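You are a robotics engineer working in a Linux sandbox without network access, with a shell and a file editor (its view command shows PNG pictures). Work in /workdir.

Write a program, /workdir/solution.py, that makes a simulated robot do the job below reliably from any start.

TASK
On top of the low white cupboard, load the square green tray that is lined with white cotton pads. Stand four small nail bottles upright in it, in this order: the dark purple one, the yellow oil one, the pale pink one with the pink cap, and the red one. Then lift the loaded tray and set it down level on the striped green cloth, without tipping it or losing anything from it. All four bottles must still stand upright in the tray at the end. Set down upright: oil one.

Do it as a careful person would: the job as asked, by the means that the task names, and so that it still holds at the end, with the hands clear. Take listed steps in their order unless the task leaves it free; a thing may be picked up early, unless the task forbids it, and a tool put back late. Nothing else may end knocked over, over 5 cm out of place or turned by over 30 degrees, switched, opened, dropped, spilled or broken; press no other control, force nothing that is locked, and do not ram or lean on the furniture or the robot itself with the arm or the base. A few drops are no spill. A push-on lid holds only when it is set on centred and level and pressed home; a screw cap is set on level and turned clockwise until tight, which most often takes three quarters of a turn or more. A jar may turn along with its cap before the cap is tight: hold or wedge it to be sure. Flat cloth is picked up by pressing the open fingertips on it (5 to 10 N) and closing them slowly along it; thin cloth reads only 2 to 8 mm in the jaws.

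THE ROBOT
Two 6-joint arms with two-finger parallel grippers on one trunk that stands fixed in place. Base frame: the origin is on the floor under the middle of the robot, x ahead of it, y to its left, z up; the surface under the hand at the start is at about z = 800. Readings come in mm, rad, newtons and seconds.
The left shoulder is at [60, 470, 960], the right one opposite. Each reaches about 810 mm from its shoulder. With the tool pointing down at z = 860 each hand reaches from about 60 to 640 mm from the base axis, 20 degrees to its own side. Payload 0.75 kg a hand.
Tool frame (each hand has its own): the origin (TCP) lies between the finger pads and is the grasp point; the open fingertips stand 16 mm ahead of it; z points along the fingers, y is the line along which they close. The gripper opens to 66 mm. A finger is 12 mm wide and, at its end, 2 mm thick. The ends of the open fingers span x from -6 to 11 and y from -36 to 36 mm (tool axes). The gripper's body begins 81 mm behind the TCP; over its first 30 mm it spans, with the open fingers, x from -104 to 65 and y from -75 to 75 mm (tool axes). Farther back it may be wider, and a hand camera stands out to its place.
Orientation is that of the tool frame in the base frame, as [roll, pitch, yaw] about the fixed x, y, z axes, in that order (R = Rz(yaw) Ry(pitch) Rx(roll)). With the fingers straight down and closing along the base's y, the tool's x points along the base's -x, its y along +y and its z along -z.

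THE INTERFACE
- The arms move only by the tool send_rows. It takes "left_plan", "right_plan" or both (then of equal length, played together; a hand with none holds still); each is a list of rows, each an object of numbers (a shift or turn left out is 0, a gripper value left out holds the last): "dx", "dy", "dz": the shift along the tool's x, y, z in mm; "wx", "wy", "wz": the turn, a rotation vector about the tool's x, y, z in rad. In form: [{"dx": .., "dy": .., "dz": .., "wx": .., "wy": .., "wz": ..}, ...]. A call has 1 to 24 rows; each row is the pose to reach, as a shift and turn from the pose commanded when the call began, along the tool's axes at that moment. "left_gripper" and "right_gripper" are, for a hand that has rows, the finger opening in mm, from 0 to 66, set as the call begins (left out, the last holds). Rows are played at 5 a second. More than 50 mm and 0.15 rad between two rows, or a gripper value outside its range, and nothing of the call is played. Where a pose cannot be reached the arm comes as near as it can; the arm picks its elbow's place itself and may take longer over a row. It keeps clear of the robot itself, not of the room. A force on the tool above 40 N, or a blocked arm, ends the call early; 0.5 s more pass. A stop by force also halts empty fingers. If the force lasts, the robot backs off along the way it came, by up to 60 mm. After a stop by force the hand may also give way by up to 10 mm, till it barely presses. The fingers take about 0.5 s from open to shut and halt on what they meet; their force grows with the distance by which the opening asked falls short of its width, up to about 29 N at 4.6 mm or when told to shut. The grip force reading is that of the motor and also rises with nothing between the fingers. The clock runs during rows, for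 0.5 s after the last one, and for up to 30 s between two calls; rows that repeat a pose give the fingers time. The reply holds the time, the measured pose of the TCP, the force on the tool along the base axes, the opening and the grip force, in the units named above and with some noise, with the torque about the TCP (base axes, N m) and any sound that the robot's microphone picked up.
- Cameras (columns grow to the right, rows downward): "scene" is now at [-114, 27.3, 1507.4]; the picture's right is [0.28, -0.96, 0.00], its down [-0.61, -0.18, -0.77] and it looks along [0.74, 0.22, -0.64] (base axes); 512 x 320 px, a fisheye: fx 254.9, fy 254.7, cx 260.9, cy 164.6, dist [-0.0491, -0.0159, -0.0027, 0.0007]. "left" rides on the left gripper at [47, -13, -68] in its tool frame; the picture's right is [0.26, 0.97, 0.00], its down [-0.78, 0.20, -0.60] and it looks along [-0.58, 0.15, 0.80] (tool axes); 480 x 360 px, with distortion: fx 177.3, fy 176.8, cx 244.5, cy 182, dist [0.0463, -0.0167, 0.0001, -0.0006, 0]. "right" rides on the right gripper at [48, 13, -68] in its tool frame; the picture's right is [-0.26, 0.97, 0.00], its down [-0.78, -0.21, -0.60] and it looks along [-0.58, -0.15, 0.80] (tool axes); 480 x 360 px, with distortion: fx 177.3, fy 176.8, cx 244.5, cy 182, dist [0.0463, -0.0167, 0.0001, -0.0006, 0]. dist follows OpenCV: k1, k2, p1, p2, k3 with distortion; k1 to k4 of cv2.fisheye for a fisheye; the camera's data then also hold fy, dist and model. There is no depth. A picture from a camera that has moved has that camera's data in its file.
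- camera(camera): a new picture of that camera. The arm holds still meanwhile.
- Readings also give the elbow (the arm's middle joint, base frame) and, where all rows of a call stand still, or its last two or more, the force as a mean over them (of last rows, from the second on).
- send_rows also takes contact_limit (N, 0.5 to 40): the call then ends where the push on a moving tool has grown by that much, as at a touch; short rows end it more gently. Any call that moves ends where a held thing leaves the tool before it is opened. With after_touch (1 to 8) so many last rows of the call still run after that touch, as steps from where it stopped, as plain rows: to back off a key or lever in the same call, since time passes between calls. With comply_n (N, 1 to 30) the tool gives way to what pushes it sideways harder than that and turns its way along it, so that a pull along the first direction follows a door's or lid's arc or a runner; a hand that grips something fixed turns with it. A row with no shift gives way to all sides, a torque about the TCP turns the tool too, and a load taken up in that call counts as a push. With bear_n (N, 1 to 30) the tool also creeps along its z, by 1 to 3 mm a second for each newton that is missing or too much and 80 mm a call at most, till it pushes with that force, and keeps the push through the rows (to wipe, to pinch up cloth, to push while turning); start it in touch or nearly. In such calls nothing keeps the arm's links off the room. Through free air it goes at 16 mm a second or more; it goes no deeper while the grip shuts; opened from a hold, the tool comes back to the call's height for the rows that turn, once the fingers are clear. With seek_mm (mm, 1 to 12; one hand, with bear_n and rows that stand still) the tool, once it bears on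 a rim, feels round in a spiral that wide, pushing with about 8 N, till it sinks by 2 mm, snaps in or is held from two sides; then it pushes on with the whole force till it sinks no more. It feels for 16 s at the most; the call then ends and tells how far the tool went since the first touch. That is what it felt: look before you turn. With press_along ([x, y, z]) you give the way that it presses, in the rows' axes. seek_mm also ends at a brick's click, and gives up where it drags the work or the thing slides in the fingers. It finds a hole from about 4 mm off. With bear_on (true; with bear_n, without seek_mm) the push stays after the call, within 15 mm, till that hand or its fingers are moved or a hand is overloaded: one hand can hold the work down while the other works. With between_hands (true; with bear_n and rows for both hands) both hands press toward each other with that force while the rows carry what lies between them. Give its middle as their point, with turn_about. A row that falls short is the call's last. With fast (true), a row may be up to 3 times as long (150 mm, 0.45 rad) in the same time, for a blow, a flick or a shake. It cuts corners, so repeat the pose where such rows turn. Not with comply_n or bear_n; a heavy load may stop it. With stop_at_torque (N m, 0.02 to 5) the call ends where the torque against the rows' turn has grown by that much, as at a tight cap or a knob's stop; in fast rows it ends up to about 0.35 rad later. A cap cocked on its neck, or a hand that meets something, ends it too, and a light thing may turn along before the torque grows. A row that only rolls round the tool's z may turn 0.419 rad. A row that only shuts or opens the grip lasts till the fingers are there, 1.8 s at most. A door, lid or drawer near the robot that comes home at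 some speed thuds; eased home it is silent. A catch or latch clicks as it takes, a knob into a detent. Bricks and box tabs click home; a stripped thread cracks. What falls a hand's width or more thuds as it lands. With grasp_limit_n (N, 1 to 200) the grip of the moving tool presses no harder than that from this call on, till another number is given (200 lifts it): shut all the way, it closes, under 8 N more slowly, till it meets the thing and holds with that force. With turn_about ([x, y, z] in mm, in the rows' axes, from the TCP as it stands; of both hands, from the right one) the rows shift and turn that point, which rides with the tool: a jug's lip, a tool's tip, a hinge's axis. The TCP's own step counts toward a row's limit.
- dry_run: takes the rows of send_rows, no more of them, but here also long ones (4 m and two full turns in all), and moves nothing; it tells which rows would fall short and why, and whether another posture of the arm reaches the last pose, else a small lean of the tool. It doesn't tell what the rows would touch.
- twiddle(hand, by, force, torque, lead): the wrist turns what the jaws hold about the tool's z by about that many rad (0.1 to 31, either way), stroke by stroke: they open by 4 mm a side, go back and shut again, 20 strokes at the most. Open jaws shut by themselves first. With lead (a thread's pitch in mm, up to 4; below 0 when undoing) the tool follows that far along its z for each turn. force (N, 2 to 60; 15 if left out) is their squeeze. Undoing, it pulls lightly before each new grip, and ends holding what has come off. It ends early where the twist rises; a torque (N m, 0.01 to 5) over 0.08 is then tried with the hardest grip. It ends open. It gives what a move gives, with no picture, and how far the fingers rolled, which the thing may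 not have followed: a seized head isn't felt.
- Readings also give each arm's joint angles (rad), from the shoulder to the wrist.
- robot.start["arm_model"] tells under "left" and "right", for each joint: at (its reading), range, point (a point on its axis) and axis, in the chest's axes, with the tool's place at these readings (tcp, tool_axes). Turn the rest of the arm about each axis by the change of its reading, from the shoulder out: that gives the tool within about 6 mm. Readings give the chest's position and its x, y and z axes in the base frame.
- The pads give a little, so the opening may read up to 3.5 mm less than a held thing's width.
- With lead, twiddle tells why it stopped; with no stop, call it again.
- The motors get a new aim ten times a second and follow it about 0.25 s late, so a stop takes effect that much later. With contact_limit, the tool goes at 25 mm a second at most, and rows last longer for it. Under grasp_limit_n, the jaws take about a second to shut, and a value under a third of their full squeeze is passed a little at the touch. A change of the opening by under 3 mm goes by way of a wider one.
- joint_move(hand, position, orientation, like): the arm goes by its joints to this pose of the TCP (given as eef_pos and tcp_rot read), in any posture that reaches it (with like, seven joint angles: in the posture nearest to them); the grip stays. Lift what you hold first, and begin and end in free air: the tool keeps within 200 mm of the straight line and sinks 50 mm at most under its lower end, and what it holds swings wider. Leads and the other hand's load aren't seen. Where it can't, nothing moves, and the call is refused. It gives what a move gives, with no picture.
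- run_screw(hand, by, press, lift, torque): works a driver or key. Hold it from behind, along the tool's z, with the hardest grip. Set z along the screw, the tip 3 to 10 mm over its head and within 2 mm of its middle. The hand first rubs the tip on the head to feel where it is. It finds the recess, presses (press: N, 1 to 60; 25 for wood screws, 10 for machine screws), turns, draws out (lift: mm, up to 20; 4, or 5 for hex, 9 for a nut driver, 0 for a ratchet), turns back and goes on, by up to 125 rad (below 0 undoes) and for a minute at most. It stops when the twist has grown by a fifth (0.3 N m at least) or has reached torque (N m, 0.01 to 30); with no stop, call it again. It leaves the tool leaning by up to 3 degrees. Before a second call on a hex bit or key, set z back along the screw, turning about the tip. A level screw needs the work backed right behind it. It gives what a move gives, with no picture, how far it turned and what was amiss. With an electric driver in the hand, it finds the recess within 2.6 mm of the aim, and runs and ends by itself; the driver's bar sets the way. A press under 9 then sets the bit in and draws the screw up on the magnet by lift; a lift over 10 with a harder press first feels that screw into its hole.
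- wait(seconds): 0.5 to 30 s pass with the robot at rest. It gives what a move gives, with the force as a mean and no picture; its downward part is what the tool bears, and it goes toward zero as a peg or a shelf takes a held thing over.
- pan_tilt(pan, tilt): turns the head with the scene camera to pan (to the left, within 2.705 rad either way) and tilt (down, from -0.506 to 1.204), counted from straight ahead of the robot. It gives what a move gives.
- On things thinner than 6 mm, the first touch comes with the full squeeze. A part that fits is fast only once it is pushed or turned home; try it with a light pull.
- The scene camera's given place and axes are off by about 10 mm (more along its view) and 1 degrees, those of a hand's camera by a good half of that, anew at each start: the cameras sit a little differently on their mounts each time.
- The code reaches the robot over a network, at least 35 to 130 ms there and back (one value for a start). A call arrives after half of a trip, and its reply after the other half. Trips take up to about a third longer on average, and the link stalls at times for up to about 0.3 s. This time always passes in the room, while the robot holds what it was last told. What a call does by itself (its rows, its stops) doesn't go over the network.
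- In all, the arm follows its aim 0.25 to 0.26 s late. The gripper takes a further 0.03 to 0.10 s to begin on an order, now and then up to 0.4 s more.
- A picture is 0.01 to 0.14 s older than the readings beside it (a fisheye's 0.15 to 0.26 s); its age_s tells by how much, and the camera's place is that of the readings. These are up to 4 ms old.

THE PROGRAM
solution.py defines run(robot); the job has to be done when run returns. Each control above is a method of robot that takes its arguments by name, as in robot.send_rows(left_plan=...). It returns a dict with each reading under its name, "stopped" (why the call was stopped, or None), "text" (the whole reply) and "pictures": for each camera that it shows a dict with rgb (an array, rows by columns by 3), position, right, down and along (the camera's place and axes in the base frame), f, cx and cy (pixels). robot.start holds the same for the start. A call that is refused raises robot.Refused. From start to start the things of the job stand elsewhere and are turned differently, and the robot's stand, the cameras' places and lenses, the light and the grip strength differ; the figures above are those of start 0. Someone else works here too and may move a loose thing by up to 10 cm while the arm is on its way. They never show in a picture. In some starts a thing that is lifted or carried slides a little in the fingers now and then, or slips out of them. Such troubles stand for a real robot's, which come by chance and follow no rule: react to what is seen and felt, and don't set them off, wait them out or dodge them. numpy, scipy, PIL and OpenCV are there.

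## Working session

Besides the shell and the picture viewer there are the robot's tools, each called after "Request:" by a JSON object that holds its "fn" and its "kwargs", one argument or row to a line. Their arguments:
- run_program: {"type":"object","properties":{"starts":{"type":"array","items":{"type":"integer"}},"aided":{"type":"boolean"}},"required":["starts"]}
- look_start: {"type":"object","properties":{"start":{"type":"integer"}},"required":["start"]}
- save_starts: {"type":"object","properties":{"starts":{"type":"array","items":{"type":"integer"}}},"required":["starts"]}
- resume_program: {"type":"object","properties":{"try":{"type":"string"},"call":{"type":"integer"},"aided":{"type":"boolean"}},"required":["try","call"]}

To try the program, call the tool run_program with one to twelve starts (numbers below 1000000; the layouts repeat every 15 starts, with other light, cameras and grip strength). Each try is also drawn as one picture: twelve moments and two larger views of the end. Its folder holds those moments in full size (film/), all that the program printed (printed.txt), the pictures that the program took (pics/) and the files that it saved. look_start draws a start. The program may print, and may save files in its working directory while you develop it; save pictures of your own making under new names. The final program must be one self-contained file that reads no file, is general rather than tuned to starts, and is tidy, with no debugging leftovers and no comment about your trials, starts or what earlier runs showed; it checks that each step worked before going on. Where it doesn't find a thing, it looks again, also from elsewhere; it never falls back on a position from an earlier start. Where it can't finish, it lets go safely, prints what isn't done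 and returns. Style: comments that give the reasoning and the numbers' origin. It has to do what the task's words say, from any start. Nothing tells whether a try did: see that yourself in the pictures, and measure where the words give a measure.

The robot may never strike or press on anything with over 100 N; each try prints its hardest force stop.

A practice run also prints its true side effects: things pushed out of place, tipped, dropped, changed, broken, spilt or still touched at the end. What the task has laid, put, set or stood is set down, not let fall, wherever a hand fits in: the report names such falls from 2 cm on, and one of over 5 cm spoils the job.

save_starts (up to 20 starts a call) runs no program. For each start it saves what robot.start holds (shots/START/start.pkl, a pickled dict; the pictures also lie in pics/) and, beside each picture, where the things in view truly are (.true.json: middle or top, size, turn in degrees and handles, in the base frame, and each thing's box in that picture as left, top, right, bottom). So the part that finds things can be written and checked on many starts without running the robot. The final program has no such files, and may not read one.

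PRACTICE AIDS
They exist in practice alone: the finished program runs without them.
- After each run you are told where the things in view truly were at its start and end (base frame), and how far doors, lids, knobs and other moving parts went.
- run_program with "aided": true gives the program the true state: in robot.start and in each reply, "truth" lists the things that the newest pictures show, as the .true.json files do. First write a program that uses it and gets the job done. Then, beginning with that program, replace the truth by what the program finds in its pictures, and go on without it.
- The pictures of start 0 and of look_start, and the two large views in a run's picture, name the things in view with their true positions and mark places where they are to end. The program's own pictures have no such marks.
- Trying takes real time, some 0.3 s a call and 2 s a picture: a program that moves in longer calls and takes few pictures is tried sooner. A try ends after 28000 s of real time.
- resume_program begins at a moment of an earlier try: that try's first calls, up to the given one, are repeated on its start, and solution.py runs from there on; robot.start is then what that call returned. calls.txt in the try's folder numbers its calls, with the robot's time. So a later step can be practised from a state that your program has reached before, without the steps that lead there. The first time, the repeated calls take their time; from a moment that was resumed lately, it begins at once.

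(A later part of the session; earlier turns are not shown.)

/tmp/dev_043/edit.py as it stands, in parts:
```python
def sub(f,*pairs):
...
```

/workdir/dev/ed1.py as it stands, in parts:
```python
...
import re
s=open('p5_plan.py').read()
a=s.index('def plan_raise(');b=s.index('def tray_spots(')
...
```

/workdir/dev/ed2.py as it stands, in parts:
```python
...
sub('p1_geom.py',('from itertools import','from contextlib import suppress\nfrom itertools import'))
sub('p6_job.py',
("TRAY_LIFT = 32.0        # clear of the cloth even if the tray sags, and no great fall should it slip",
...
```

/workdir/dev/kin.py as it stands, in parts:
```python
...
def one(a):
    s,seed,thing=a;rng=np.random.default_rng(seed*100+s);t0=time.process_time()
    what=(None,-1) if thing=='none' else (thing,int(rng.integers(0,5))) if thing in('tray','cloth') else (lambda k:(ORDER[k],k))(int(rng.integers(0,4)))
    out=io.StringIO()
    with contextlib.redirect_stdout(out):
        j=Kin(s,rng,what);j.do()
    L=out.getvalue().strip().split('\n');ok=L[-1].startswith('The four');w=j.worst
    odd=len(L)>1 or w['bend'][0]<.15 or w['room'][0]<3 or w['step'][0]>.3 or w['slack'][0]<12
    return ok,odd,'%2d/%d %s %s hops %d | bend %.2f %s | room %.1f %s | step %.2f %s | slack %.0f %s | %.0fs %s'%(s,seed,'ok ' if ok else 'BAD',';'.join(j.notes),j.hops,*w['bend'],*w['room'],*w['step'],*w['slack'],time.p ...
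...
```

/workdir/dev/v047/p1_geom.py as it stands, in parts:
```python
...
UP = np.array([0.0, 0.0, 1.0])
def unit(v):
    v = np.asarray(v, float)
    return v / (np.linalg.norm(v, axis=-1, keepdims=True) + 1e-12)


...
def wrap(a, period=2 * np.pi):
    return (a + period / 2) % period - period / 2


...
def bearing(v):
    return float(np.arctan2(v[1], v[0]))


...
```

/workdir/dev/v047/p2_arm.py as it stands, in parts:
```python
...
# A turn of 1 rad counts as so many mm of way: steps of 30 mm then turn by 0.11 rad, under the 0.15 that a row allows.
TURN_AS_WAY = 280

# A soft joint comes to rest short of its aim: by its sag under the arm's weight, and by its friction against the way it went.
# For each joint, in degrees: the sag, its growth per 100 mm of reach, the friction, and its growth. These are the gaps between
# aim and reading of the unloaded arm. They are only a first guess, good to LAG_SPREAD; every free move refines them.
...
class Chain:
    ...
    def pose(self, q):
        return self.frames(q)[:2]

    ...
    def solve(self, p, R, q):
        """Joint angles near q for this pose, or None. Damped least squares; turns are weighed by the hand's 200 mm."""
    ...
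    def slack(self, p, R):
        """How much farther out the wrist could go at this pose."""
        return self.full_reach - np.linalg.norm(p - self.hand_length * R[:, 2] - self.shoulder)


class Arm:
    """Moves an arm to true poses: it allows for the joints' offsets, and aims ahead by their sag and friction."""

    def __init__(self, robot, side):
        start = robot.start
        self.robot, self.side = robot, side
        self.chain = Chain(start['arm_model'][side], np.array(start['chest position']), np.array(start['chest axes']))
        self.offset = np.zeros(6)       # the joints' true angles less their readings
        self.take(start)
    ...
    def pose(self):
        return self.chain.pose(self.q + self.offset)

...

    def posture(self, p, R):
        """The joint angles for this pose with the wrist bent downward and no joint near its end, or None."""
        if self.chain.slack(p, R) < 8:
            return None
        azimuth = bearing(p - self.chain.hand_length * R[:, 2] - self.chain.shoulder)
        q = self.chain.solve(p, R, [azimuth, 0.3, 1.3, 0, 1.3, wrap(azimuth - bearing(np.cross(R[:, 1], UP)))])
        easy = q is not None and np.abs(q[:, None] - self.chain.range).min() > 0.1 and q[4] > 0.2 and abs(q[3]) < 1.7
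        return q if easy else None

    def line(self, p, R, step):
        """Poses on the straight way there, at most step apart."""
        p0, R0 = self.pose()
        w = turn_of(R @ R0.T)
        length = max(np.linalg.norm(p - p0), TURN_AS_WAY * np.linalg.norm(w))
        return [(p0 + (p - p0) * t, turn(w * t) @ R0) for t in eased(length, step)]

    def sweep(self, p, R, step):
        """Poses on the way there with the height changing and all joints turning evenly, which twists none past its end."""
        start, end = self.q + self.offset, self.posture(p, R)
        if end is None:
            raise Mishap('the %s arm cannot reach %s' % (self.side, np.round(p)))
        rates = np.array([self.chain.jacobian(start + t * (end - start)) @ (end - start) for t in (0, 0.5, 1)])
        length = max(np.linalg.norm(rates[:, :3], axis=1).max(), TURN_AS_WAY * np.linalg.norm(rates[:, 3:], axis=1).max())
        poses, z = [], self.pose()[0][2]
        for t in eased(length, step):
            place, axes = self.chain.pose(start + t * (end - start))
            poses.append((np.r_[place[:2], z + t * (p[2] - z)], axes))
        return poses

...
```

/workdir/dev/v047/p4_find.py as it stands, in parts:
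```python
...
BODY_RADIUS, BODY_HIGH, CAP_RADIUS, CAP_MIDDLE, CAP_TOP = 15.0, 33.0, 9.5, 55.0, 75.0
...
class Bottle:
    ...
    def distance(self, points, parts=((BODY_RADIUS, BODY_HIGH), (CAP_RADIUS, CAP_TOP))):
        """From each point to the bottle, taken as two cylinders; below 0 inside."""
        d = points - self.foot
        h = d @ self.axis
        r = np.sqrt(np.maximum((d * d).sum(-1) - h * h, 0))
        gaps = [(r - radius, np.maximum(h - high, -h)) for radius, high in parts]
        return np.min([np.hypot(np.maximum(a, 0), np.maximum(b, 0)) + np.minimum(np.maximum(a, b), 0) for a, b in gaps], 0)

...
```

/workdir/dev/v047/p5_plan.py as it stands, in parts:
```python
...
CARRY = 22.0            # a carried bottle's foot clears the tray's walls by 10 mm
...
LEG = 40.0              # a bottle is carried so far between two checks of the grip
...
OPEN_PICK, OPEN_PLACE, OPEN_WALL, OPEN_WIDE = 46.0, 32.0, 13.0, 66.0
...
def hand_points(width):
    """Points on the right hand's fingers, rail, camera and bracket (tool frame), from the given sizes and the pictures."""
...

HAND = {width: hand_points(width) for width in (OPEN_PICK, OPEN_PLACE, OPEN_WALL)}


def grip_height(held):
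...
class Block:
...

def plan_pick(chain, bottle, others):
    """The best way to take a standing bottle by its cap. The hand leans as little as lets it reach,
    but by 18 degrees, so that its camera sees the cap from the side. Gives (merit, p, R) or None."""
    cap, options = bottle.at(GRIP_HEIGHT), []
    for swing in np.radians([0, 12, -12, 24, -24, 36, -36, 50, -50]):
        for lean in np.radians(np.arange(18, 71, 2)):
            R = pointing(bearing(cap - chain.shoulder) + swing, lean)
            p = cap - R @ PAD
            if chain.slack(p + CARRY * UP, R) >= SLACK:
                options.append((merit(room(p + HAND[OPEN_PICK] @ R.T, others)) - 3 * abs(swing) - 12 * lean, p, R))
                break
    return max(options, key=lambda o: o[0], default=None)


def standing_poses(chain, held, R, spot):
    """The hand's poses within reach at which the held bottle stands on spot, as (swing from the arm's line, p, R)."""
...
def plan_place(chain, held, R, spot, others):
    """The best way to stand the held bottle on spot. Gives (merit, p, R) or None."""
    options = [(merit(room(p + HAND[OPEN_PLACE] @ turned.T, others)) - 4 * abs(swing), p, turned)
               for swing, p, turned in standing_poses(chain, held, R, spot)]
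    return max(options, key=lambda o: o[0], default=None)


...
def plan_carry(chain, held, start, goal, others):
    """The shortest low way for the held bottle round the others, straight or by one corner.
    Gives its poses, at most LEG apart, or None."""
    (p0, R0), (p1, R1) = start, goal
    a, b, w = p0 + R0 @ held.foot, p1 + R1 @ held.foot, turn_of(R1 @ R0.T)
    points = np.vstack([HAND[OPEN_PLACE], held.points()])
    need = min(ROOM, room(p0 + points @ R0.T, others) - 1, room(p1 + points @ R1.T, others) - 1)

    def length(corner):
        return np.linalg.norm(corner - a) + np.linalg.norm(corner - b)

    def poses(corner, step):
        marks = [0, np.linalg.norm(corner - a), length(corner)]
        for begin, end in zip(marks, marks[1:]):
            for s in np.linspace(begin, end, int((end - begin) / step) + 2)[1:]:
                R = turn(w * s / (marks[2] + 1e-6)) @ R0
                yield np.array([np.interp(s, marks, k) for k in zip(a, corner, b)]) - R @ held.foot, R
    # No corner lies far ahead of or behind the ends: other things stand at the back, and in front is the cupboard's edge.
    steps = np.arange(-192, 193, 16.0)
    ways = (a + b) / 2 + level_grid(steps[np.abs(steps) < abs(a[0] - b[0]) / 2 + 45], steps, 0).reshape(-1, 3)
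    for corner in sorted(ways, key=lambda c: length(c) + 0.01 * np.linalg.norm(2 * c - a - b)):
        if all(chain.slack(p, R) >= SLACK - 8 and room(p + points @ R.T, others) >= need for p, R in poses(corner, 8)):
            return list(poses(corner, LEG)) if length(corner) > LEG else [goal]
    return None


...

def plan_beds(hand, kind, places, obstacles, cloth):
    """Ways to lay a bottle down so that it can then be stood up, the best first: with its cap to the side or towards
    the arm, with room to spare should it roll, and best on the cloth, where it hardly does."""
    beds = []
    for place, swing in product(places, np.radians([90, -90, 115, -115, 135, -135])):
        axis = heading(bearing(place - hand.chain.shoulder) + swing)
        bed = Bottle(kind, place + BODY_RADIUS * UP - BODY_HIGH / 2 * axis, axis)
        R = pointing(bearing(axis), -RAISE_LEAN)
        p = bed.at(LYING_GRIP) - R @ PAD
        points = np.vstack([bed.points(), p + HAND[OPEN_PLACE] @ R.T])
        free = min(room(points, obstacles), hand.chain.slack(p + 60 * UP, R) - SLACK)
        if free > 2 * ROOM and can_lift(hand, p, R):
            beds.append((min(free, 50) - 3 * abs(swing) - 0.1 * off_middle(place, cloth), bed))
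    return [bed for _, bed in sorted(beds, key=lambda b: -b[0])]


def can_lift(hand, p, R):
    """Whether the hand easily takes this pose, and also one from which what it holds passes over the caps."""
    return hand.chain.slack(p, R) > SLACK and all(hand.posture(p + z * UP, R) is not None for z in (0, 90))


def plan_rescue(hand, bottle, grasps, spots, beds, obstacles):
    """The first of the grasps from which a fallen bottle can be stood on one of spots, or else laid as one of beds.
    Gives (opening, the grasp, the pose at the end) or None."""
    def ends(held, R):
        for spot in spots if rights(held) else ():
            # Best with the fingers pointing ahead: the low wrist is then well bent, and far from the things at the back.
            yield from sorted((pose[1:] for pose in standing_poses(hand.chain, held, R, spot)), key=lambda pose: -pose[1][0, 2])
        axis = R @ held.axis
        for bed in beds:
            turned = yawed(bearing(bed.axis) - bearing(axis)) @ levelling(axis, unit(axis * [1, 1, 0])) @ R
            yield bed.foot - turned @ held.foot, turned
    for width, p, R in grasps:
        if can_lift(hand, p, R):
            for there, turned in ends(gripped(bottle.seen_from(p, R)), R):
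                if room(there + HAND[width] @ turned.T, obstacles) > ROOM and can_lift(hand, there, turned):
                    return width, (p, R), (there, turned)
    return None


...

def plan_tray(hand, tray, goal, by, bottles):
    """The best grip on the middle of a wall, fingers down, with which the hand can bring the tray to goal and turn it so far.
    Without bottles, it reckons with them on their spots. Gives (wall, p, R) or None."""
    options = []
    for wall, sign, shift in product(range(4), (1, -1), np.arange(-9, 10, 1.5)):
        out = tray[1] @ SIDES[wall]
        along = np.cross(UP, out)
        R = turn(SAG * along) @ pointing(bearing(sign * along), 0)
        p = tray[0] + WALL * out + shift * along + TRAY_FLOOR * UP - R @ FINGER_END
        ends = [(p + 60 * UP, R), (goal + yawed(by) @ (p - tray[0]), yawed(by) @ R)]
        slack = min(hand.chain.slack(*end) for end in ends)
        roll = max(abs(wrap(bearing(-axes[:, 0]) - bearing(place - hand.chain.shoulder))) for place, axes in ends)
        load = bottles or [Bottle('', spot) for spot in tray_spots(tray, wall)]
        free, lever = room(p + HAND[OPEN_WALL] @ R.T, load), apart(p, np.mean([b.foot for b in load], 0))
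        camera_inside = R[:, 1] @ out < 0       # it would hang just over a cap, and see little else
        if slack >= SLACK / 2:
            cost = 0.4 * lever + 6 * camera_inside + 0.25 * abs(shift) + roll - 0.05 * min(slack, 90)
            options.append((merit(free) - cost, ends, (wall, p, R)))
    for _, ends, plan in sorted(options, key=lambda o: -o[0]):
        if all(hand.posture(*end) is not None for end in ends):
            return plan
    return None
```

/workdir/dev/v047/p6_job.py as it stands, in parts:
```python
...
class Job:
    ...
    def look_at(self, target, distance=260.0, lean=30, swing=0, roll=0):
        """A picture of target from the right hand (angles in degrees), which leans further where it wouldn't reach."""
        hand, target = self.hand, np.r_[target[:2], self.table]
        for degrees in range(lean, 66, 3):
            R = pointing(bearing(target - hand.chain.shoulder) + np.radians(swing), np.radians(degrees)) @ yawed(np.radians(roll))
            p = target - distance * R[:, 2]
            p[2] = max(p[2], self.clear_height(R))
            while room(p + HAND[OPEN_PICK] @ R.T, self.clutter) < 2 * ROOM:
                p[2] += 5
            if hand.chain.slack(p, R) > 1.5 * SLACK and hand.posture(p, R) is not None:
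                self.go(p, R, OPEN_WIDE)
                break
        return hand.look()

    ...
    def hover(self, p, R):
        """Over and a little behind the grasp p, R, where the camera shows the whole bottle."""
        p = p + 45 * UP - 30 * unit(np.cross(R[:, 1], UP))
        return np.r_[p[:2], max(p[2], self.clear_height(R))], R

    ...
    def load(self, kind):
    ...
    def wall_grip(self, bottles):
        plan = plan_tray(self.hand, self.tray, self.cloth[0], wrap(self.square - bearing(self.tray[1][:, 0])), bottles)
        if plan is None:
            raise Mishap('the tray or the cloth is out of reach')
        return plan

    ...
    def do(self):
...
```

```bash
cd /workdir/dev; sed -i "s/w\['room'\]\[0\]<3/w['room'][0]<0/" kin.py; for t in tray bottle cloth; do python3 kin.py $t 'range(4)' | cut -c1-260; done
```

```text
 1/0 BAD tray moved [45. 18.] before step 2 hops 1 | bend 0.42 set oil | room 2.9 set pink | step 0.19 set purple | slack 15 carry pink | 3s (4, 'the right arm cannot reach [422. -12. 923.].')
 2/0 BAD  hops 0 | bend 0.02 carry pink | room 9.6 carry pink | step 0.58 set pink | slack 24 set pink | 6s (4, 'the right arm cannot reach [369. -53. 874.].')
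 3/0 ok  tray moved [-8. 88.] before step 4 hops 0 | bend 0.28 set pink | room 2.1 set pink | step 0.19 tray | slack 11 wall | 2s 
 5/0 ok  tray moved [ 57. -42.] before step 3 hops 0 | bend 0.03 set pink | room 3.6 set red | step 0.19 tray | slack 24 carry red | 2s 
 6/0 ok  tray moved [-46.  42.] before step 2 hops 1 | bend 0.00 set pink | room 3.9 tray | step 0.26 carry pink | slack 9 carry red | 3s 
 8/0 ok  tray moved [48. 35.] before step 3 hops 0 | bend 0.01 set pink | room 3.9 tray | step 0.19 tray | slack 18 wall | 2s 
 2/1 BAD tray moved [-77. -57.] before step 2 hops 0 | bend 0.09 carry pink | room 12.1 carry oil | step 0.24 set pink | slack 24 set pink | 8s (4, 'the right arm cannot reach [ 306. -119.  882.].')
 5/1 ok  tray moved [-49.  19.] before step 1 hops 0 | bend -0.00 set pink | room 3.9 tray | step 0.19 tray | slack 24 carry red | 2s 
 6/1 ok  tray moved [45. 13.] before step 2 hops 0 | bend 0.33 set oil | room -0.3 set pink | step 0.19 tray | slack 8 wall | 2s 
 8/1 BAD tray moved [-61. -41.] before step 0 hops 0 | bend 0.03 carry pink | room 9.9 set oil | step 0.24 set pink | slack 24 set pink | 4s (4, 'the right arm cannot reach [301. -73. 882.].')
10/1 ok  tray moved [-83.   6.] before step 2 hops 1 | bend 0.34 set oil | room 2.0 set pink | step 0.19 tray | slack 8 carry red | 3s 
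11/1 ok  tray moved [26. 65.] before step 2 hops 1 | bend 0.13 carry pink | room 1.7 set pink | step 0.34 carry pink | slack 8 carry red | 3s 
 0/2 ok  tray moved [-38.  22.] before step 0 hops 0 | bend 0.26 set pink | room -1.5 set pink | step 0.19 tray | slack 25 carry red | 3s 
 2/2 ok  tray moved [ -5. -47.] before step 0 hops 1 | bend 0.35 set oil | room 3.2 set pink | step 0.19 tray | slack 9 carry red | 3s 
 3/2 ok  tray moved [-34.  30.] before step 1 hops 0 | bend 0.09 set pink | room 1.4 set pink | step 0.19 tray | slack 24 carry red | 2s 
 4/2 ok  tray moved [52.  4.] before step 3 hops 1 | bend 0.54 set pink | room 3.9 tray | step 0.19 tray | slack 9 carry red | 3s 
 5/2 ok  tray moved [-47.  10.] before step 2 hops 0 | bend -0.00 set pink | room 3.9 tray | step 0.19 tray | slack 24 carry red | 2s 
 7/2 ok  tray moved [-72. -21.] before step 0 hops 0 | bend -0.05 set pink | room 3.9 tray | step 0.18 tray | slack 25 carry red | 3s 
 8/2 BAD tray moved [86. 18.] before step 4 hops 0 | bend 0.01 set pink | room 5.2 set red | step 0.15 wall | slack 24 carry red | 2s (4, 'the right arm cannot reach [484. -69. 923.].')
 1/3 ok  tray moved [-66. -47.] before step 1 hops 1 | bend 0.27 set oil | room 0.7 set pink | step 0.19 tray | slack 8 carry red | 3s 
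 2/3 BAD  hops 0 | bend 0.02 carry pink | room 9.6 carry pink | step 0.58 set pink | slack 24 set pink | 7s (4, 'the right arm cannot reach [369. -53. 874.].')
 5/3 ok  tray moved [-41. -21.] before step 1 hops 0 | bend -0.05 set pink | room 3.9 tray | step 0.19 tray | slack 24 carry red | 2s 
 8/3 ok  tray moved [-8. 44.] before step 3 hops 0 | bend 0.01 set pink | room 3.9 set red | step 0.19 tray | slack 24 carry red | 2s 
10/3 ok  tray moved [-11.  54.] before step 0 hops 0 | bend 0.34 set pink | room -2.1 set pink | step 0.19 set purple | slack 14 wall | 2s 
11/3 ok  tray moved [-7. 71.] before step 1 hops 0 | bend 0.29 set red | room -1.2 set pink | step 0.19 tray | slack 10 wall | 2s 
tray ok 54 of 60 odd 25
 0/0 BAD red moved [-13.  40.] before step 3 hops 4 | bend 0.28 set oil | room 3.1 set pink | step 0.22 set red | slack 25 carry pink | 4s (4, 'the right arm cannot reach [ 346. -102.  883.].')
 1/0 ok  oil moved [42.  6.] before step 1 hops 0 | bend 0.12 set oil | room 1.2 set pink | step 0.19 pick red | slack 16 wall | 2s 
 2/0 BAD  hops 0 | bend 0.02 carry pink | room 9.6 carry pink | step 0.58 set pink | slack 24 set pink | 6s (4, 'the right arm cannot reach [369. -53. 874.].')
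 3/0 ok  red moved [-8. 88.] before step 3 hops 0 | bend 0.01 carry red | room 2.0 carry red | step 1.71 carry red | slack 25 carry pink | 3s (2, 'the right arm cannot reach [358.  -0. 882.].')
 5/0 ok  pink moved [ 57. -42.] before step 2 hops 0 | bend 0.05 set pink | room 3.9 tray | step 0.19 tray | slack 24 carry red | 3s 
 8/0 BAD pink moved [48. 35.] before step 2 hops 0 | bend 0.35 set oil | room 9.3 carry oil | step 0.16 pick pink | slack 30 carry oil | 2s (4, 'the right arm cannot reach [524. 105. 934.].')
10/0 BAD red moved [10. 89.] before step 3 hops 0 | bend 0.04 carry red | room 2.4 set pink | step 0.39 carry red | slack 25 carry pink | 4s (4, 'the right arm cannot reach [374. -67. 881.].')
12/0 ok  pink moved [48. 17.] before step 2 hops 0 | bend 0.08 carry pink | room 2.2 set pink | step 0.19 tray | slack 26 carry red | 2s 
 2/1 BAD oil moved [-6. 46.] before step 1 hops 0 | bend 0.02 carry pink | room 9.6 carry pink | step 0.58 set pink | slack 24 set pink | 6s (4, 'the right arm cannot reach [369. -53. 874.].')
 3/1 BAD pink moved [ 0. 51.] before step 2 hops 4 | bend 0.21 pick pink | room 7.9 pick pink | step 0.27 set pink | slack 24 set pink | 4s (4, 'the right arm cannot reach [420. -53. 881.].')
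 5/1 BAD oil moved [12. 92.] before step 1 hops 0 | bend 0.05 carry oil | room -7.6 set oil | step 0.46 carry oil | slack 26 carry oil | 4s (4, 'the right arm cannot reach [463. -75. 881.].')
 6/1 BAD pink moved [45. 13.] before step 2 hops 4 | bend 0.20 pick pink | room 24.0 pick oil | step 0.26 set pink | slack 26 set pink | 6s (4, 'the right arm cannot reach [431. -42. 881.].')
 8/1 ok  purple moved [-13. -45.] before step 0 hops 0 | bend 0.01 set pink | room 3.9 tray | step 0.19 tray | slack 24 carry red | 2s 
 1/2 ok  oil moved [ 5. 54.] before step 1 hops 0 | bend 0.07 set oil | room 1.2 set pink | step 0.19 pick red | slack 16 wall | 2s 
 2/2 BAD purple moved [  6. -58.] before step 0 hops 0 | bend 0.02 carry pink | room 9.6 carry pink | step 0.58 set pink | slack 24 set pink | 6s (4, 'the right arm cannot reach [369. -53. 874.].')
 5/2 BAD pink moved [-2. 89.] before step 2 hops 0 | bend 0.46 set oil | room 9.4 carry oil | step 0.16 pick pink | slack 27 carry oil | 1s (4, 'the pink bottle is out of reach.')
 6/2 BAD pink moved [-59.  73.] before step 2 hops 4 | bend 0.28 set pink | room -0.6 carry pink | step 0.24 set pink | slack 25 carry pink | 4s (4, 'the right arm cannot reach [431. -42. 881.].')
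 8/2 ok  red moved [-74. -61.] before step 3 hops 0 | bend 0.01 set pink | room 3.9 tray | step 0.19 tray | slack 25 carry pink | 2s 
 2/3 BAD  hops 0 | bend 0.02 carry pink | room 9.6 carry pink | step 0.58 set pink | slack 24 set pink | 7s (4, 'the right arm cannot reach [369. -53. 874.].')
 3/3 BAD oil moved [ 8. 95.] before step 1 hops 0 | bend 0.79 pick purple | room 33.2 pick oil | step 0.16 pick oil | slack 39 carry purple | 1s (4, 'the right arm cannot reach [529.  77. 918.].')
 5/3 ok  oil moved [  9. -66.] before step 1 hops 0 | bend 0.03 set pink | room 3.5 set red | step 0.19 tray | slack 24 carry red | 2s 
 9/3 ok  pink moved [-51.  85.] before step 2 hops 0 | bend 0.08 set pink | room 0.1 set pink | step 0.19 tray | slack 25 carry pink | 2s 
bottle ok 47 of 60 odd 22
 2/0 BAD  hops 0 | bend 0.02 carry pink | room 9.6 carry pink | step 0.58 set pink | slack 24 set pink | 7s (4, 'the right arm cannot reach [369. -53. 874.].')
 5/0 ok  cloth moved [-18.  39.] before step 3 hops 0 | bend 0.03 set pink | room 3.5 set red | step 0.19 tray | slack 24 carry red | 2s 
 8/0 ok  cloth moved [48. 35.] before step 3 hops 0 | bend 0.01 set pink | room 3.9 tray | step 0.18 tray | slack 24 carry red | 2s 
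 2/1 BAD cloth moved [-40.  71.] before step 2 hops 0 | bend 0.02 carry pink | room 9.6 carry pink | step 0.58 set pink | slack 24 set pink | 7s (4, 'the right arm cannot reach [369. -53. 874.].')
 5/1 ok  cloth moved [36. 28.] before step 1 hops 0 | bend 0.03 set pink | room 3.5 set red | step 0.18 tray | slack 24 carry red | 2s 
 8/1 ok  cloth moved [-42.  35.] before step 0 hops 0 | bend 0.01 set pink | room 3.9 tray | step 0.19 tray | slack 24 carry red | 2s 
 2/2 BAD cloth moved [ 48. -22.] before step 0 hops 0 | bend 0.02 carry pink | room 9.6 carry pink | step 0.58 set pink | slack 24 set pink | 6s (4, 'the right arm cannot reach [369. -53. 874.].')
 5/2 ok  cloth moved [50. 39.] before step 2 hops 0 | bend 0.03 set pink | room 3.5 set red | step 0.18 tray | slack 24 carry red | 2s 
 8/2 ok  cloth moved [53. 19.] before step 4 hops 0 | bend 0.01 set pink | room 3.9 tray | step 0.18 tray | slack 24 carry red | 2s 
 2/3 BAD  hops 0 | bend 0.02 carry pink | room 9.6 carry pink | step 0.58 set pink | slack 24 set pink | 7s (4, 'the right arm cannot reach [369. -53. 874.].')
 5/3 ok  cloth moved [-34. -29.] before step 1 hops 0 | bend 0.03 set pink | room 3.5 set red | step 0.19 tray | slack 24 carry red | 2s 
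 8/3 ok  cloth moved [-51. -20.] before step 3 hops 0 | bend 0.01 set pink | room 3.9 tray | step 0.19 tray | slack 24 carry red | 2s 
cloth ok 56 of 60 odd 12
```

```bash
cd /workdir/dev; python3 - <<'E'
import pickle,glob,numpy as np,os
N={'plum polish bottle':'plum','cuticle oil bottle':'oil','pink gel bottle':'pink','red polish bottle':'red','cotton pad tray':'tray','small terry cloth':'cloth'}
n=0
for f in sorted(glob.glob('/workdir/runs/*/log.pkl')):
    try:st,L=pickle.load(open(f,'rb'))
    except Exception as e:continue
    last={};out=[];w=66;heldsince=-1;seen=0
    for i,x in enumerate([(0,0,st)]+list(L)):
        r=x[2] if isinstance(x,tuple) and len(x)==3 else x
        if not isinstance(r,dict):continue
        w=r.get('right_grip_width',w)
        if w<31:heldsince=i
        t=r.get('truth') or []
        for x in (t['things'] if isinstance(t,dict) else t):
            k=x['name'];seen=1
            if 'brush' in k or k=='cotton pad':continue
            c=np.array(x['centre'])
            if k in last:
                j,c0=last[k];m=np.linalg.norm(c-c0)
                if m>8 and heldsince<j and k in N:out.append(f'{k} {np.round(c-c0).astype(int).tolist()} @{j}-{i}')
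            last[k]=i,c
    n+=seen
    if out:print(f.split('/')[-2],out[:4])
print(n,'aided logs')
E
```

```text
Traceback (most recent call last):
  File "<stdin>", line 17, in <module>
KeyError: 'centre'
```

```bash
cd /workdir/dev; python3 - <<'E'
import pickle,glob,numpy as np,os
N={'plum polish bottle':'plum','cuticle oil bottle':'oil','pink gel bottle':'pink','red polish bottle':'red','cotton pad tray':'tray','small terry cloth':'cloth'}
n=0
for f in sorted(glob.glob('/workdir/runs/*/log.pkl')):
    try:st,L=pickle.load(open(f,'rb'))
    except Exception as e:continue
    last={};out=[];w=66;heldsince=-1;seen=0
    for i,x in enumerate([(0,0,st)]+list(L)):
        r=x[2] if isinstance(x,tuple) and len(x)==3 else x
        if not isinstance(r,dict):continue
        w=r.get('right_grip_width',w)
        if w<31:heldsince=i
        t=r.get('truth') or []
        for x in (t['things'] if isinstance(t,dict) else t):
            k=x['name'];seen=1
            if 'brush' in k or k=='cotton pad' or 'centre' not in x:continue
            c=np.array(x['centre'])
            if k in last:
                j,c0=last[k];m=np.linalg.norm(c-c0)
                if m>8 and heldsince<j:out.append(f'{k} {np.round(c-c0).astype(int).tolist()} @{j}-{i}')
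            last[k]=i,c
    n+=seen
    if out:print(f.split('/')[-2],out[:4])
print(n,'aided logs')
E
```

```text
009_start0 ['cotton bud [8, -1, 0] @89-89']
012_start1 ['cotton bud [8, -1, 0] @82-82', 'cotton bud [-8, 1, 0] @82-83', 'cotton bud [8, -1, 0] @83-83', 'cotton bud [-8, 1, 0] @83-84']
013_start2 ['cotton bud [8, -1, 0] @84-84', 'cotton bud [-8, 1, 0] @84-85', 'cotton bud [8, -1, 0] @85-85', 'cotton bud [-8, 1, 0] @85-86']
013_start3 ['cotton bud [8, -1, 0] @86-86', 'cotton bud [-8, 1, 0] @86-87', 'cotton bud [8, -1, 0] @87-87', 'cotton bud [-8, 1, 0] @87-88']
014_start10 ['cotton bud [8, -1, 0] @83-83', 'cotton bud [8, 1, 0] @83-83']
014_start11 ['cotton bud [8, -1, 0] @85-85', 'cotton bud [-8, 1, 0] @85-86', 'cotton bud [8, -1, 0] @86-86', 'cotton bud [-8, 1, 0] @86-87']
014_start4 ['cotton bud [8, -1, 0] @82-82']
014_start5 ['cotton bud [8, -1, 0] @85-85', 'cotton bud [-8, 1, 0] @85-86', 'cotton bud [8, -1, 0] @86-86', 'cotton bud [-8, 1, 0] @86-87']
014_start6 ['cotton bud [8, -1, 0] @86-86', 'cotton bud [-8, 1, 0] @86-87', 'cotton bud [8, -1, 0] @87-87', 'cotton bud [-8, 1, 0] @87-88']
014_start7 ['cotton bud [8, -1, 0] @81-81', 'cotton bud [8, 1, 0] @81-81']
014_start8 ['cotton bud [8, -1, 0] @85-85', 'cotton bud [-8, 1, 0] @85-86', 'cotton bud [8, -1, 0] @86-86', 'cotton bud [-8, 1, 0] @86-87']
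014_start9 ['cotton bud [8, -1, 0] @93-93', 'cotton bud [-8, 1, 0] @93-94', 'cotton bud [8, -1, 0] @94-94', 'cotton bud [-8, 1, 0] @94-95']
015_start5 ['plum polish bottle [-79, 41, 2] @0-1', 'cuticle oil bottle [-72, -8, 2] @0-1', 'pink gel bottle [-106, -132, 2] @0-1', 'red polish bottle [-21, -41, -9] @0-1']
016_start5 ['plum polish bottle [-79, 41, 2] @0-1', 'cuticle oil bottle [-72, -8, 2] @0-1', 'pink gel bottle [-106, -132, 2] @0-1', 'red polish bottle [-21, -41, -9] @0-1']
017_start12 ['cotton bud [8, -1, 0] @84-84', 'cotton bud [-8, 1, 0] @84-85', 'cotton bud [8, -1, 0] @85-85', 'cotton bud [-8, 1, 0] @85-86']
017_start13 ['cotton bud [8, -1, 0] @83-83', 'cotton bud [-8, 1, 0] @83-84', 'cotton bud [8, -1, 0] @84-84', 'cotton bud [-8, 1, 0] @84-85']
017_start16 ['cotton bud [8, -1, 0] @83-83', 'cotton bud [-8, 1, 0] @83-84', 'cotton bud [8, -1, 0] @84-84', 'cotton bud [-8, 1, 0] @84-85']
017_start17 ['cotton bud [8, -1, 0] @82-82', 'cotton bud [8, 1, 0] @82-82']
017_start19 ['cotton bud [8, -1, 0] @85-85', 'cotton bud [-8, 1, 0] @85-86', 'cotton bud [8, -1, 0] @86-86', 'cotton bud [-8, 1, 0] @86-87']
017_start20 ['cotton bud [8, -1, 0] @82-82', 'cotton bud [-8, 1, 0] @82-83', 'cotton bud [8, -1, 0] @83-83', 'cotton bud [-8, 1, 0] @83-84']
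017_start21 ['cotton bud [8, -1, 0] @124-124', 'cotton bud [8, 1, 0] @124-124']
018_start15 ['cotton bud [8, -1, 0] @95-95', 'cotton bud [-8, 1, 0] @95-96', 'cotton bud [8, -1, 0] @96-96', 'cotton bud [-8, 1, 0] @96-97']
018_start17 ['cotton bud [8, -1, 0] @90-90', 'cotton bud [8, 1, 0] @90-90', 'cotton bud [-16, 0, 0] @90-91', 'cotton bud [8, -1, 0] @91-91']
021_start17 ['plum polish bottle [-149, -118, 7] @0-1', 'cuticle oil bottle [-158, -264, 8] @0-1', 'pink gel bottle [-30, -332, -1] @0-1', 'red polish bottle [66, -315, 7] @0-1']
028_start22 ['cotton bud [8, -1, 0] @83-83', 'cotton bud [-8, 1, 0] @83-84', 'cotton bud [8, -1, 0] @84-84', 'cotton bud [-8, 1, 0] @84-85']
028_start23 ['cotton bud [8, -1, 0] @93-93', 'cotton bud [-8, 1, 0] @93-94', 'cotton bud [8, -1, 0] @94-94', 'cotton bud [8, 1, 0] @94-94']
033_start10010 ['cotton bud [8, -1, 0] @89-89', 'cotton bud [-8, 1, 0] @89-90', 'cotton bud [8, -1, 0] @90-90', 'cotton bud [-8, 1, 0] @90-91']
034_start10010 ['cotton bud [8, -1, 0] @243-243', 'cotton bud [-8, 1, 0] @243-244', 'cotton bud [8, -1, 0] @244-244', 'cotton bud [-8, 1, 0] @244-245']
035_start10010 ['cotton bud [8, -1, 0] @232-232', 'cotton bud [-8, 1, 0] @232-233', 'cotton bud [8, -1, 0] @233-233']
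036_start10010 ['cotton bud [8, -1, 0] @210-210', 'cotton bud [-8, 1, 0] @210-211', 'cotton bud [8, -1, 0] @378-378', 'cotton bud [-8, 1, 0] @378-379']
037_start24 ['cotton bud [8, -1, 0] @102-102']
037_start25 ['cotton bud [8, -1, 0] @65-65', 'cotton bud [-8, 1, 0] @65-66', 'cotton bud [8, -1, 0] @66-66', 'cotton bud [-8, 1, 0] @66-72']
037_start26 ['cotton bud [8, -1, 0] @99-99', 'cotton bud [-8, 1, 0] @99-100', 'cotton bud [8, -1, 0] @100-100', 'cotton bud [-8, 1, 0] @100-101']
037_start28 ['cotton bud [8, -1, 0] @96-96', 'cotton bud [-8, 1, 0] @96-97', 'cotton bud [8, -1, 0] @97-97', 'cotton bud [-8, 1, 0] @97-98']
039_start22 ['cotton bud [8, -1, 0] @88-88', 'cotton bud [-8, 1, 0] @88-89', 'cotton bud [8, -1, 0] @89-89']
039_start26 ['cotton bud [8, -1, 0] @121-121', 'cotton bud [-8, 1, 0] @121-122', 'cotton bud [8, -1, 0] @122-122', 'cotton bud [-8, 1, 0] @122-123']
039_start27 ['cotton bud [8, -1, 0] @91-91', 'cotton bud [-8, 1, 0] @91-92', 'cotton bud [8, -1, 0] @92-92', 'cotton bud [-8, 1, 0] @92-93']
039_start7007 ['cotton bud [8, -1, 0] @91-91', 'cotton bud [-8, 1, 0] @91-92', 'cotton bud [8, -1, 0] @92-92', 'cotton bud [8, 1, 0] @92-92']
045_start11011 ['cotton bud [8, -1, 0] @90-90']
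045_start18018 ['cotton bud [8, -1, 0] @101-101', 'cotton bud [-8, 1, 0] @101-102', 'cotton bud [8, -1, 0] @102-102', 'cotton bud [-8, 1, 0] @102-103']
045_start9009 ['cotton bud [8, -1, 0] @119-119', 'cotton bud [-8, 1, 0] @119-120', 'cotton bud [8, -1, 0] @120-120', 'cotton bud [-8, 1, 0] @120-121']
62 aided logs
```

```bash
cd /workdir/dev; cat > an59.py <<'E'
from kin import *
class K(Kin):
    def play(self,h,aims,grip):
        super().play(h,aims,grip)
        if h is self.hand and self.phase==PH:
            for q in aims:
                p,R=h.chain.pose(q);pts=hand_points(h.width)
                d={k:b.distance(p+pts@R.T) for k,b in self.bottles.items() if k!=self.target}
                k=min(d,key=lambda k:d[k].min());print(' ',p,'w',h.width,k,'%.1f'%d[k].min(),pts[d[k].argmin()])
            print('--')
PH=sys.argv[2]
K(int(sys.argv[1]),None,(None,-1)).do()
E
python3 an59.py 6 'set pink'; python3 an59.py 1 'set pink' | tail -22
```

```text
  [432. -40. 882.] w 17 oil 9.8 [ 17. -12. -19.]
  [432. -40. 880.] w 17 oil 8.5 [ 17. -12. -19.]
  [432. -40. 876.] w 17 oil 5.8 [ 18. -12. -23.]
  [432. -40. 874.] w 17 oil 4.7 [ 18. -12. -23.]
  [432. -40. 874.] w 17 oil 4.7 [ 18. -12. -23.]
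  [432. -40. 874.] w 17 oil 4.7 [ 18. -12. -23.]
  [432. -40. 874.] w 17 oil 4.7 [ 18. -12. -23.]
--
  [432. -40. 874.] w 17 oil 4.7 [ 18. -12. -23.]
  [432. -40. 874.] w 17 oil 4.3 [ 18. -12. -27.]
  [432. -40. 871.] w 17 oil 2.6 [ 21. -13. -32.]
  [432. -40. 868.] w 17 oil 0.6 [ 21. -13. -32.]
  [432. -40. 865.] w 17 oil 0.6 [ 21. -13. -32.]
  [432. -40. 862.] w 17 oil 0.6 [ 21. -13. -32.]
  [432. -40. 861.] w 17 oil 0.6 [ 21. -13. -32.]
  [432. -40. 861.] w 17 oil 0.6 [ 21. -13. -32.]
  [432. -40. 861.] w 17 oil 0.6 [ 21. -13. -32.]
  [432. -40. 861.] w 17 oil 0.6 [ 21. -13. -32.]
--
  [432. -40. 861.] w 32.0 oil 8.1 [ 21. -20. -32.]
  [432. -40. 861.] w 32.0 oil 8.1 [ 21. -20. -32.]
  [432. -40. 861.] w 32.0 oil 8.1 [ 21. -20. -32.]
  [432. -40. 861.] w 32.0 oil 8.1 [ 21. -20. -32.]
--
  [432. -40. 861.] w 32.0 oil 8.1 [ 21. -20. -32.]
  [432. -40. 864.] w 32.0 oil 8.1 [ 21. -20. -32.]
  [432. -40. 872.] w 32.0 oil 8.7 [ 21. -20. -32.]
  [432. -40. 881.] w 32.0 purple 10.1 [-4. 23.  6.]
  [432. -40. 889.] w 32.0 purple 10.8 [ 0. 18. 16.]
  [432. -40. 891.] w 32.0 purple 11.2 [ 0. 18. 16.]
  [419. -67. 920.] w 32.0 oil 25.5 [ 10. -16.  16.]
  [419. -67. 920.] w 32.0 oil 25.5 [ 10. -16.  16.]
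  [419. -67. 920.] w 32.0 oil 25.5 [ 10. -16.  16.]
  [419. -67. 920.] w 32.0 oil 25.5 [ 10. -16.  16.]
--
The four bottles stand in the tray, and the tray stands on the cloth.
  [437.   7. 861.] w 17 oil 1.2 [ 21.  13. -32.]
  [437.   7. 861.] w 17 oil 1.2 [ 21.  13. -32.]
  [437.   7. 861.] w 17 oil 1.2 [ 21.  13. -32.]
  [437.   7. 861.] w 17 oil 1.2 [ 21.  13. -32.]
--
  [437.   7. 861.] w 32.0 oil 8.7 [ 21.  20. -32.]
  [437.   7. 861.] w 32.0 oil 8.7 [ 21.  20. -32.]
  [437.   7. 861.] w 32.0 oil 8.7 [ 21.  20. -32.]
  [437.   7. 861.] w 32.0 oil 8.7 [ 21.  20. -32.]
--
  [437.   7. 861.] w 32.0 oil 8.7 [ 21.  20. -32.]
  [437.   7. 864.] w 32.0 oil 8.7 [ 21.  20. -32.]
  [437.   7. 872.] w 32.0 oil 8.9 [ 21.  20. -32.]
  [437.   7. 881.] w 32.0 purple 11.4 [ 0. 18. 16.]
  [437.   7. 888.] w 32.0 purple 11.4 [ 0. 18. 16.]
  [437.   7. 891.] w 32.0 purple 11.8 [ 0. 18. 16.]
  [433. -23. 920.] w 32.0 oil 25.8 [10. 16. 16.]
  [433. -23. 920.] w 32.0 oil 25.8 [10. 16. 16.]
  [433. -23. 920.] w 32.0 oil 25.8 [10. 16. 16.]
  [433. -23. 920.] w 32.0 oil 25.8 [10. 16. 16.]
--
The four bottles stand in the tray, and the tray stands on the cloth.
```

```bash
cd /workdir/dev; python3 - <<'E'
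from edit import sub
import re
sub('p2_arm.py',
(('''    def posture(self, p, R):''','''    def line(self'''),''),
('''        return self.full_reach - np.linalg.norm(p - self.hand_length * R[:, 2] - self.shoulder)
''','''        return self.full_reach - np.linalg.norm(p - self.hand_length * R[:, 2] - self.shoulder)

    def posture(self, p, R, bend=LEAST_BEND):
        """The joint angles for this pose with the wrist bent downward by bend or more and no joint near its end, or None."""
        if self.slack(p, R) < 8:
            return None
        azimuth = bearing(p - self.hand_length * R[:, 2] - self.shoulder)
        q = self.solve(p, R, [azimuth, 0.3, 1.3, 0, 1.3, wrap(azimuth - bearing(np.cross(R[:, 1], UP)))])
        easy = q is not None and np.abs(q[:, None] - self.range).min() > 0.1 and q[4] > bend and abs(q[3]) < 2 - 1.5 * bend
        return q if easy else None
'''),
('self.posture(p, R)\n        if end','self.chain.posture(p, R)\n        if end'),
('''TURN_AS_WAY = 280
''','''TURN_AS_WAY = 280
# With the wrist straight, the axes of forearm and hand line up, and a small move would spin both. Plans keep more in hand.
LEAST_BEND, PLANNED_BEND = 0.12, 0.22
'''))
sub('p5_plan.py',
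('''HAND = {width: hand_points(width) for width in (OPEN_PICK, OPEN_PLACE, OPEN_WALL)}
''','''HAND = {width: hand_points(width) for width in (OPEN_PICK, OPEN_PLACE, OPEN_WALL)}
HAND[OPEN_PLACE] = np.unique(np.vstack([HAND[OPEN_PLACE], hand_points(2 * CAP_RADIUS - 2)]), axis=0)      # and shut on a cap
'''),
('''def plan_pick(chain''','''def drawn_back(p, R):
    """Over and a little behind the grasp p, R: the hand clears the caps, and its camera shows the whole bottle."""
    return p + 60 * UP - 30 * unit(np.cross(R[:, 1], UP))


def at_ease(chain, R, *places):
    """Whether the arm takes these poses with its wrist well bent."""
    return all(chain.posture(p, R, PLANNED_BEND) is not None for p in places)


def best_stand(chain, options):
    """Of the options (merit, p, R) for holding a standing bottle, the best from which it can be lifted or left, or None."""
    return next(((value, p, R) for value, p, R in sorted(options, key=lambda o: -o[0])
                 if at_ease(chain, R, p, p + CARRY * UP, drawn_back(p, R))), None)


def plan_pick(chain'''),
('''                break
    return max(options, key=lambda o: o[0], default=None)''','''                break
    return best_stand(chain, options)'''),
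('''in standing_poses(chain, held, R, spot)]
    return max(options, key=lambda o: o[0], default=None)''','''in standing_poses(chain, held, R, spot)]
    return best_stand(chain, options)'''),
('''for p, R in poses(corner, 8)):
''','''for p, R in poses(corner, 8)) \\
                and all(chain.posture(*pose) is not None for pose in poses(corner, LEG / 2)):
'''),
('def plan_beds(hand,','def plan_beds(chain,'),('def can_lift(hand,','def can_lift(chain,'),('def plan_rescue(hand,','def plan_rescue(chain,'),('def plan_tray(hand,','def plan_tray(chain,'),
('can_lift(hand,','can_lift(chain,'),('hand.chain','chain'),
('all(hand.posture(p + z * UP, R) is not None for z in (0, 90))','at_ease(chain, R, p, p + 90 * UP)'),
('if all(hand.posture(*end) is not None for end in ends):','if all(at_ease(chain, R, p) for p, R in ends):'),
)
sub('p6_job.py',('hand.posture(p, R) is not None','at_ease(hand.chain, R, p)'),
('plan_beds(hand,','plan_beds(hand.chain,'),('plan_rescue(hand,','plan_rescue(hand.chain,'),('plan_tray(self.hand,','plan_tray(self.hand.chain,'),
('''        """Over and a little behind the grasp p, R, where the camera shows the whole bottle."""
        p = p + 45 * UP - 30 * unit(np.cross(R[:, 1], UP))
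''','''        p = drawn_back(p, R)
'''))
E
python3 kin.py none '[0]' all; for t in tray bottle; do python3 kin.py $t 'range(4)' | cut -c1-260; done
```

```text
 0/0 ok   hops 1 | bend 0.26 set pink | room 3.9 tray | step 0.21 set pink | slack 13 carry pink | 5s 
 1/0 ok   hops 0 | bend 0.42 set oil | room 3.9 tray | step 0.19 tray | slack 16 wall | 3s 
 2/0 ok   hops 0 | bend 0.26 set pink | room 3.9 tray | step 0.19 tray | slack 25 carry red | 4s 
 3/0 ok   hops 0 | bend 0.31 set oil | room 3.9 tray | step 0.19 tray | slack 24 carry red | 3s 
 4/0 ok   hops 0 | bend 0.27 set pink | room 3.9 tray | step 0.19 tray | slack 26 carry red | 5s 
 5/0 ok   hops 0 | bend 0.28 set pink | room 3.9 tray | step 0.19 tray | slack 24 carry red | 3s 
 6/0 ok   hops 0 | bend 0.33 set oil | room 3.9 tray | step 0.19 tray | slack 25 carry red | 3s 
 7/0 ok   hops 0 | bend 0.34 set oil | room 3.9 tray | step 0.18 tray | slack 25 carry red | 3s 
 8/0 ok   hops 0 | bend 0.27 set pink | room 3.9 tray | step 0.19 tray | slack 24 carry red | 3s 
 9/0 ok   hops 0 | bend 0.53 set pink | room 3.9 tray | step 0.19 tray | slack 27 carry pink | 3s 
10/0 ok   hops 0 | bend 0.34 set oil | room 3.9 tray | step 0.19 tray | slack 24 carry red | 3s 
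11/0 ok   hops 1 | bend 0.39 set oil | room 3.9 tray | step 0.19 tray | slack 8 carry red | 4s 
12/0 ok   hops 0 | bend 0.32 set pink | room 3.9 tray | step 0.19 tray | slack 26 carry red | 4s 
13/0 ok   hops 0 | bend 0.29 set pink | room 3.9 tray | step 0.19 tray | slack 26 carry red | 4s 
14/0 ok   hops 0 | bend 0.60 set purple | room 3.9 tray | step 0.20 tray | slack 44 carry pink | 3s 
none ok 15 of 15 odd 1
 1/0 BAD tray moved [45. 18.] before step 2 hops 0 | bend 0.42 set oil | room 3.9 pick pink | step 0.18 set purple | slack 24 carry red | 3s (4, 'the right arm cannot reach [422. -12. 923.].')
 2/0 ok  tray moved [-44.  77.] before step 4 hops 0 | bend 0.26 set pink | room -1.5 wall | step 0.19 tray | slack 25 carry red | 4s 
 3/0 ok  tray moved [-8. 88.] before step 4 hops 0 | bend 0.31 set oil | room 3.9 tray | step 0.19 tray | slack 11 wall | 3s 
11/0 ok  tray moved [-60.  37.] before step 0 hops 1 | bend 0.30 set oil | room 3.9 tray | step 0.19 tray | slack 8 carry red | 4s 
 1/1 ok  tray moved [-56.  24.] before step 1 hops 2 | bend 0.39 set oil | room 3.9 tray | step 0.19 tray | slack 8 carry red | 4s 
 6/1 ok  tray moved [45. 13.] before step 2 hops 0 | bend 0.33 set oil | room 3.9 tray | step 0.19 tray | slack 8 wall | 3s 
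10/1 ok  tray moved [-83.   6.] before step 2 hops 1 | bend 0.34 set oil | room 3.9 tray | step 0.19 tray | slack 8 carry red | 4s 
11/1 ok  tray moved [26. 65.] before step 2 hops 1 | bend 0.39 set oil | room 3.9 tray | step 0.19 tray | slack 8 carry red | 3s 
12/1 ok  tray moved [ 28. -37.] before step 0 hops 1 | bend 0.66 carry pink | room 3.9 tray | step 0.19 tray | slack 9 carry red | 3s 
 1/2 ok  tray moved [-57. -40.] before step 1 hops 1 | bend 0.29 set oil | room 3.9 tray | step 0.19 tray | slack 8 carry red | 4s 
 2/2 ok  tray moved [ -5. -47.] before step 0 hops 1 | bend 0.31 set oil | room 3.9 tray | step 0.19 tray | slack 9 carry red | 4s 
 4/2 ok  tray moved [52.  4.] before step 3 hops 1 | bend 0.27 set pink | room 3.9 tray | step 0.19 tray | slack 9 carry red | 6s 
 8/2 BAD tray moved [86. 18.] before step 4 hops 0 | bend 0.27 set pink | room 9.3 carry oil | step 0.15 wall | slack 24 carry red | 4s (4, 'the right arm cannot reach [484. -69. 923.].')
10/2 ok  tray moved [-88.  -8.] before step 1 hops 1 | bend 0.23 set oil | room 3.9 tray | step 0.19 tray | slack 8 carry red | 5s 
11/2 ok  tray moved [-46.  25.] before step 0 hops 1 | bend 0.30 set oil | room 3.9 tray | step 0.19 tray | slack 8 carry red | 4s 
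12/2 ok  tray moved [-14. -52.] before step 0 hops 1 | bend 0.52 set pink | room 3.9 tray | step 0.19 tray | slack 9 carry red | 4s 
 1/3 ok  tray moved [-66. -47.] before step 1 hops 1 | bend 0.27 set oil | room 3.9 tray | step 0.19 tray | slack 8 carry red | 4s 
 2/3 BAD tray moved [13. 53.] before step 4 hops 0 | bend 0.26 set pink | room 9.3 carry pink | step 0.15 set purple | slack 25 carry red | 5s (4, 'the right arm cannot reach [361.  29. 923.].')
 8/3 ok  tray moved [-8. 44.] before step 3 hops 1 | bend 0.27 set pink | room 3.9 tray | step 0.19 tray | slack 8 carry red | 4s 
11/3 ok  tray moved [-7. 71.] before step 1 hops 0 | bend 0.58 set oil | room 3.9 tray | step 0.19 tray | slack 10 wall | 3s 
tray ok 57 of 60 odd 20
 8/0 BAD pink moved [48. 35.] before step 2 hops 0 | bend 0.35 set oil | room 9.3 carry oil | step 0.16 pick pink | slack 30 carry oil | 2s (4, 'the pink bottle is out of reach.')
11/0 ok  purple moved [-22. -58.] before step 0 hops 1 | bend 0.39 set oil | room 3.9 tray | step 0.19 tray | slack 8 carry red | 4s 
12/0 ok  pink moved [48. 17.] before step 2 hops 1 | bend 0.34 carry pink | room 3.9 tray | step 0.19 tray | slack 9 carry red | 3s 
 5/1 ok  oil moved [12. 92.] before step 1 hops 0 | bend 0.28 set pink | room -4.2 pick oil | step 0.19 tray | slack 24 carry red | 4s 
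 6/1 ok  pink moved [45. 13.] before step 2 hops 0 | bend 0.13 carry pink | room 3.9 tray | step 0.36 carry pink | slack 25 carry red | 4s 
 5/2 BAD pink moved [-2. 89.] before step 2 hops 0 | bend 0.46 set oil | room 9.4 carry oil | step 0.16 pick pink | slack 27 carry oil | 2s (4, 'the pink bottle is out of reach.')
11/2 ok  purple moved [-13. -58.] before step 0 hops 1 | bend 0.39 set oil | room 3.9 tray | step 0.19 tray | slack 8 carry red | 4s 
 3/3 ok  oil moved [ 8. 95.] before step 1 hops 0 | bend 0.30 pick oil | room -8.2 pick oil | step 0.19 tray | slack 24 carry red | 4s 
11/3 ok  oil moved [  9. -47.] before step 1 hops 1 | bend 0.43 carry pink | room 3.9 tray | step 0.19 tray | slack 8 carry red | 4s 
bottle ok 58 of 60 odd 9
```

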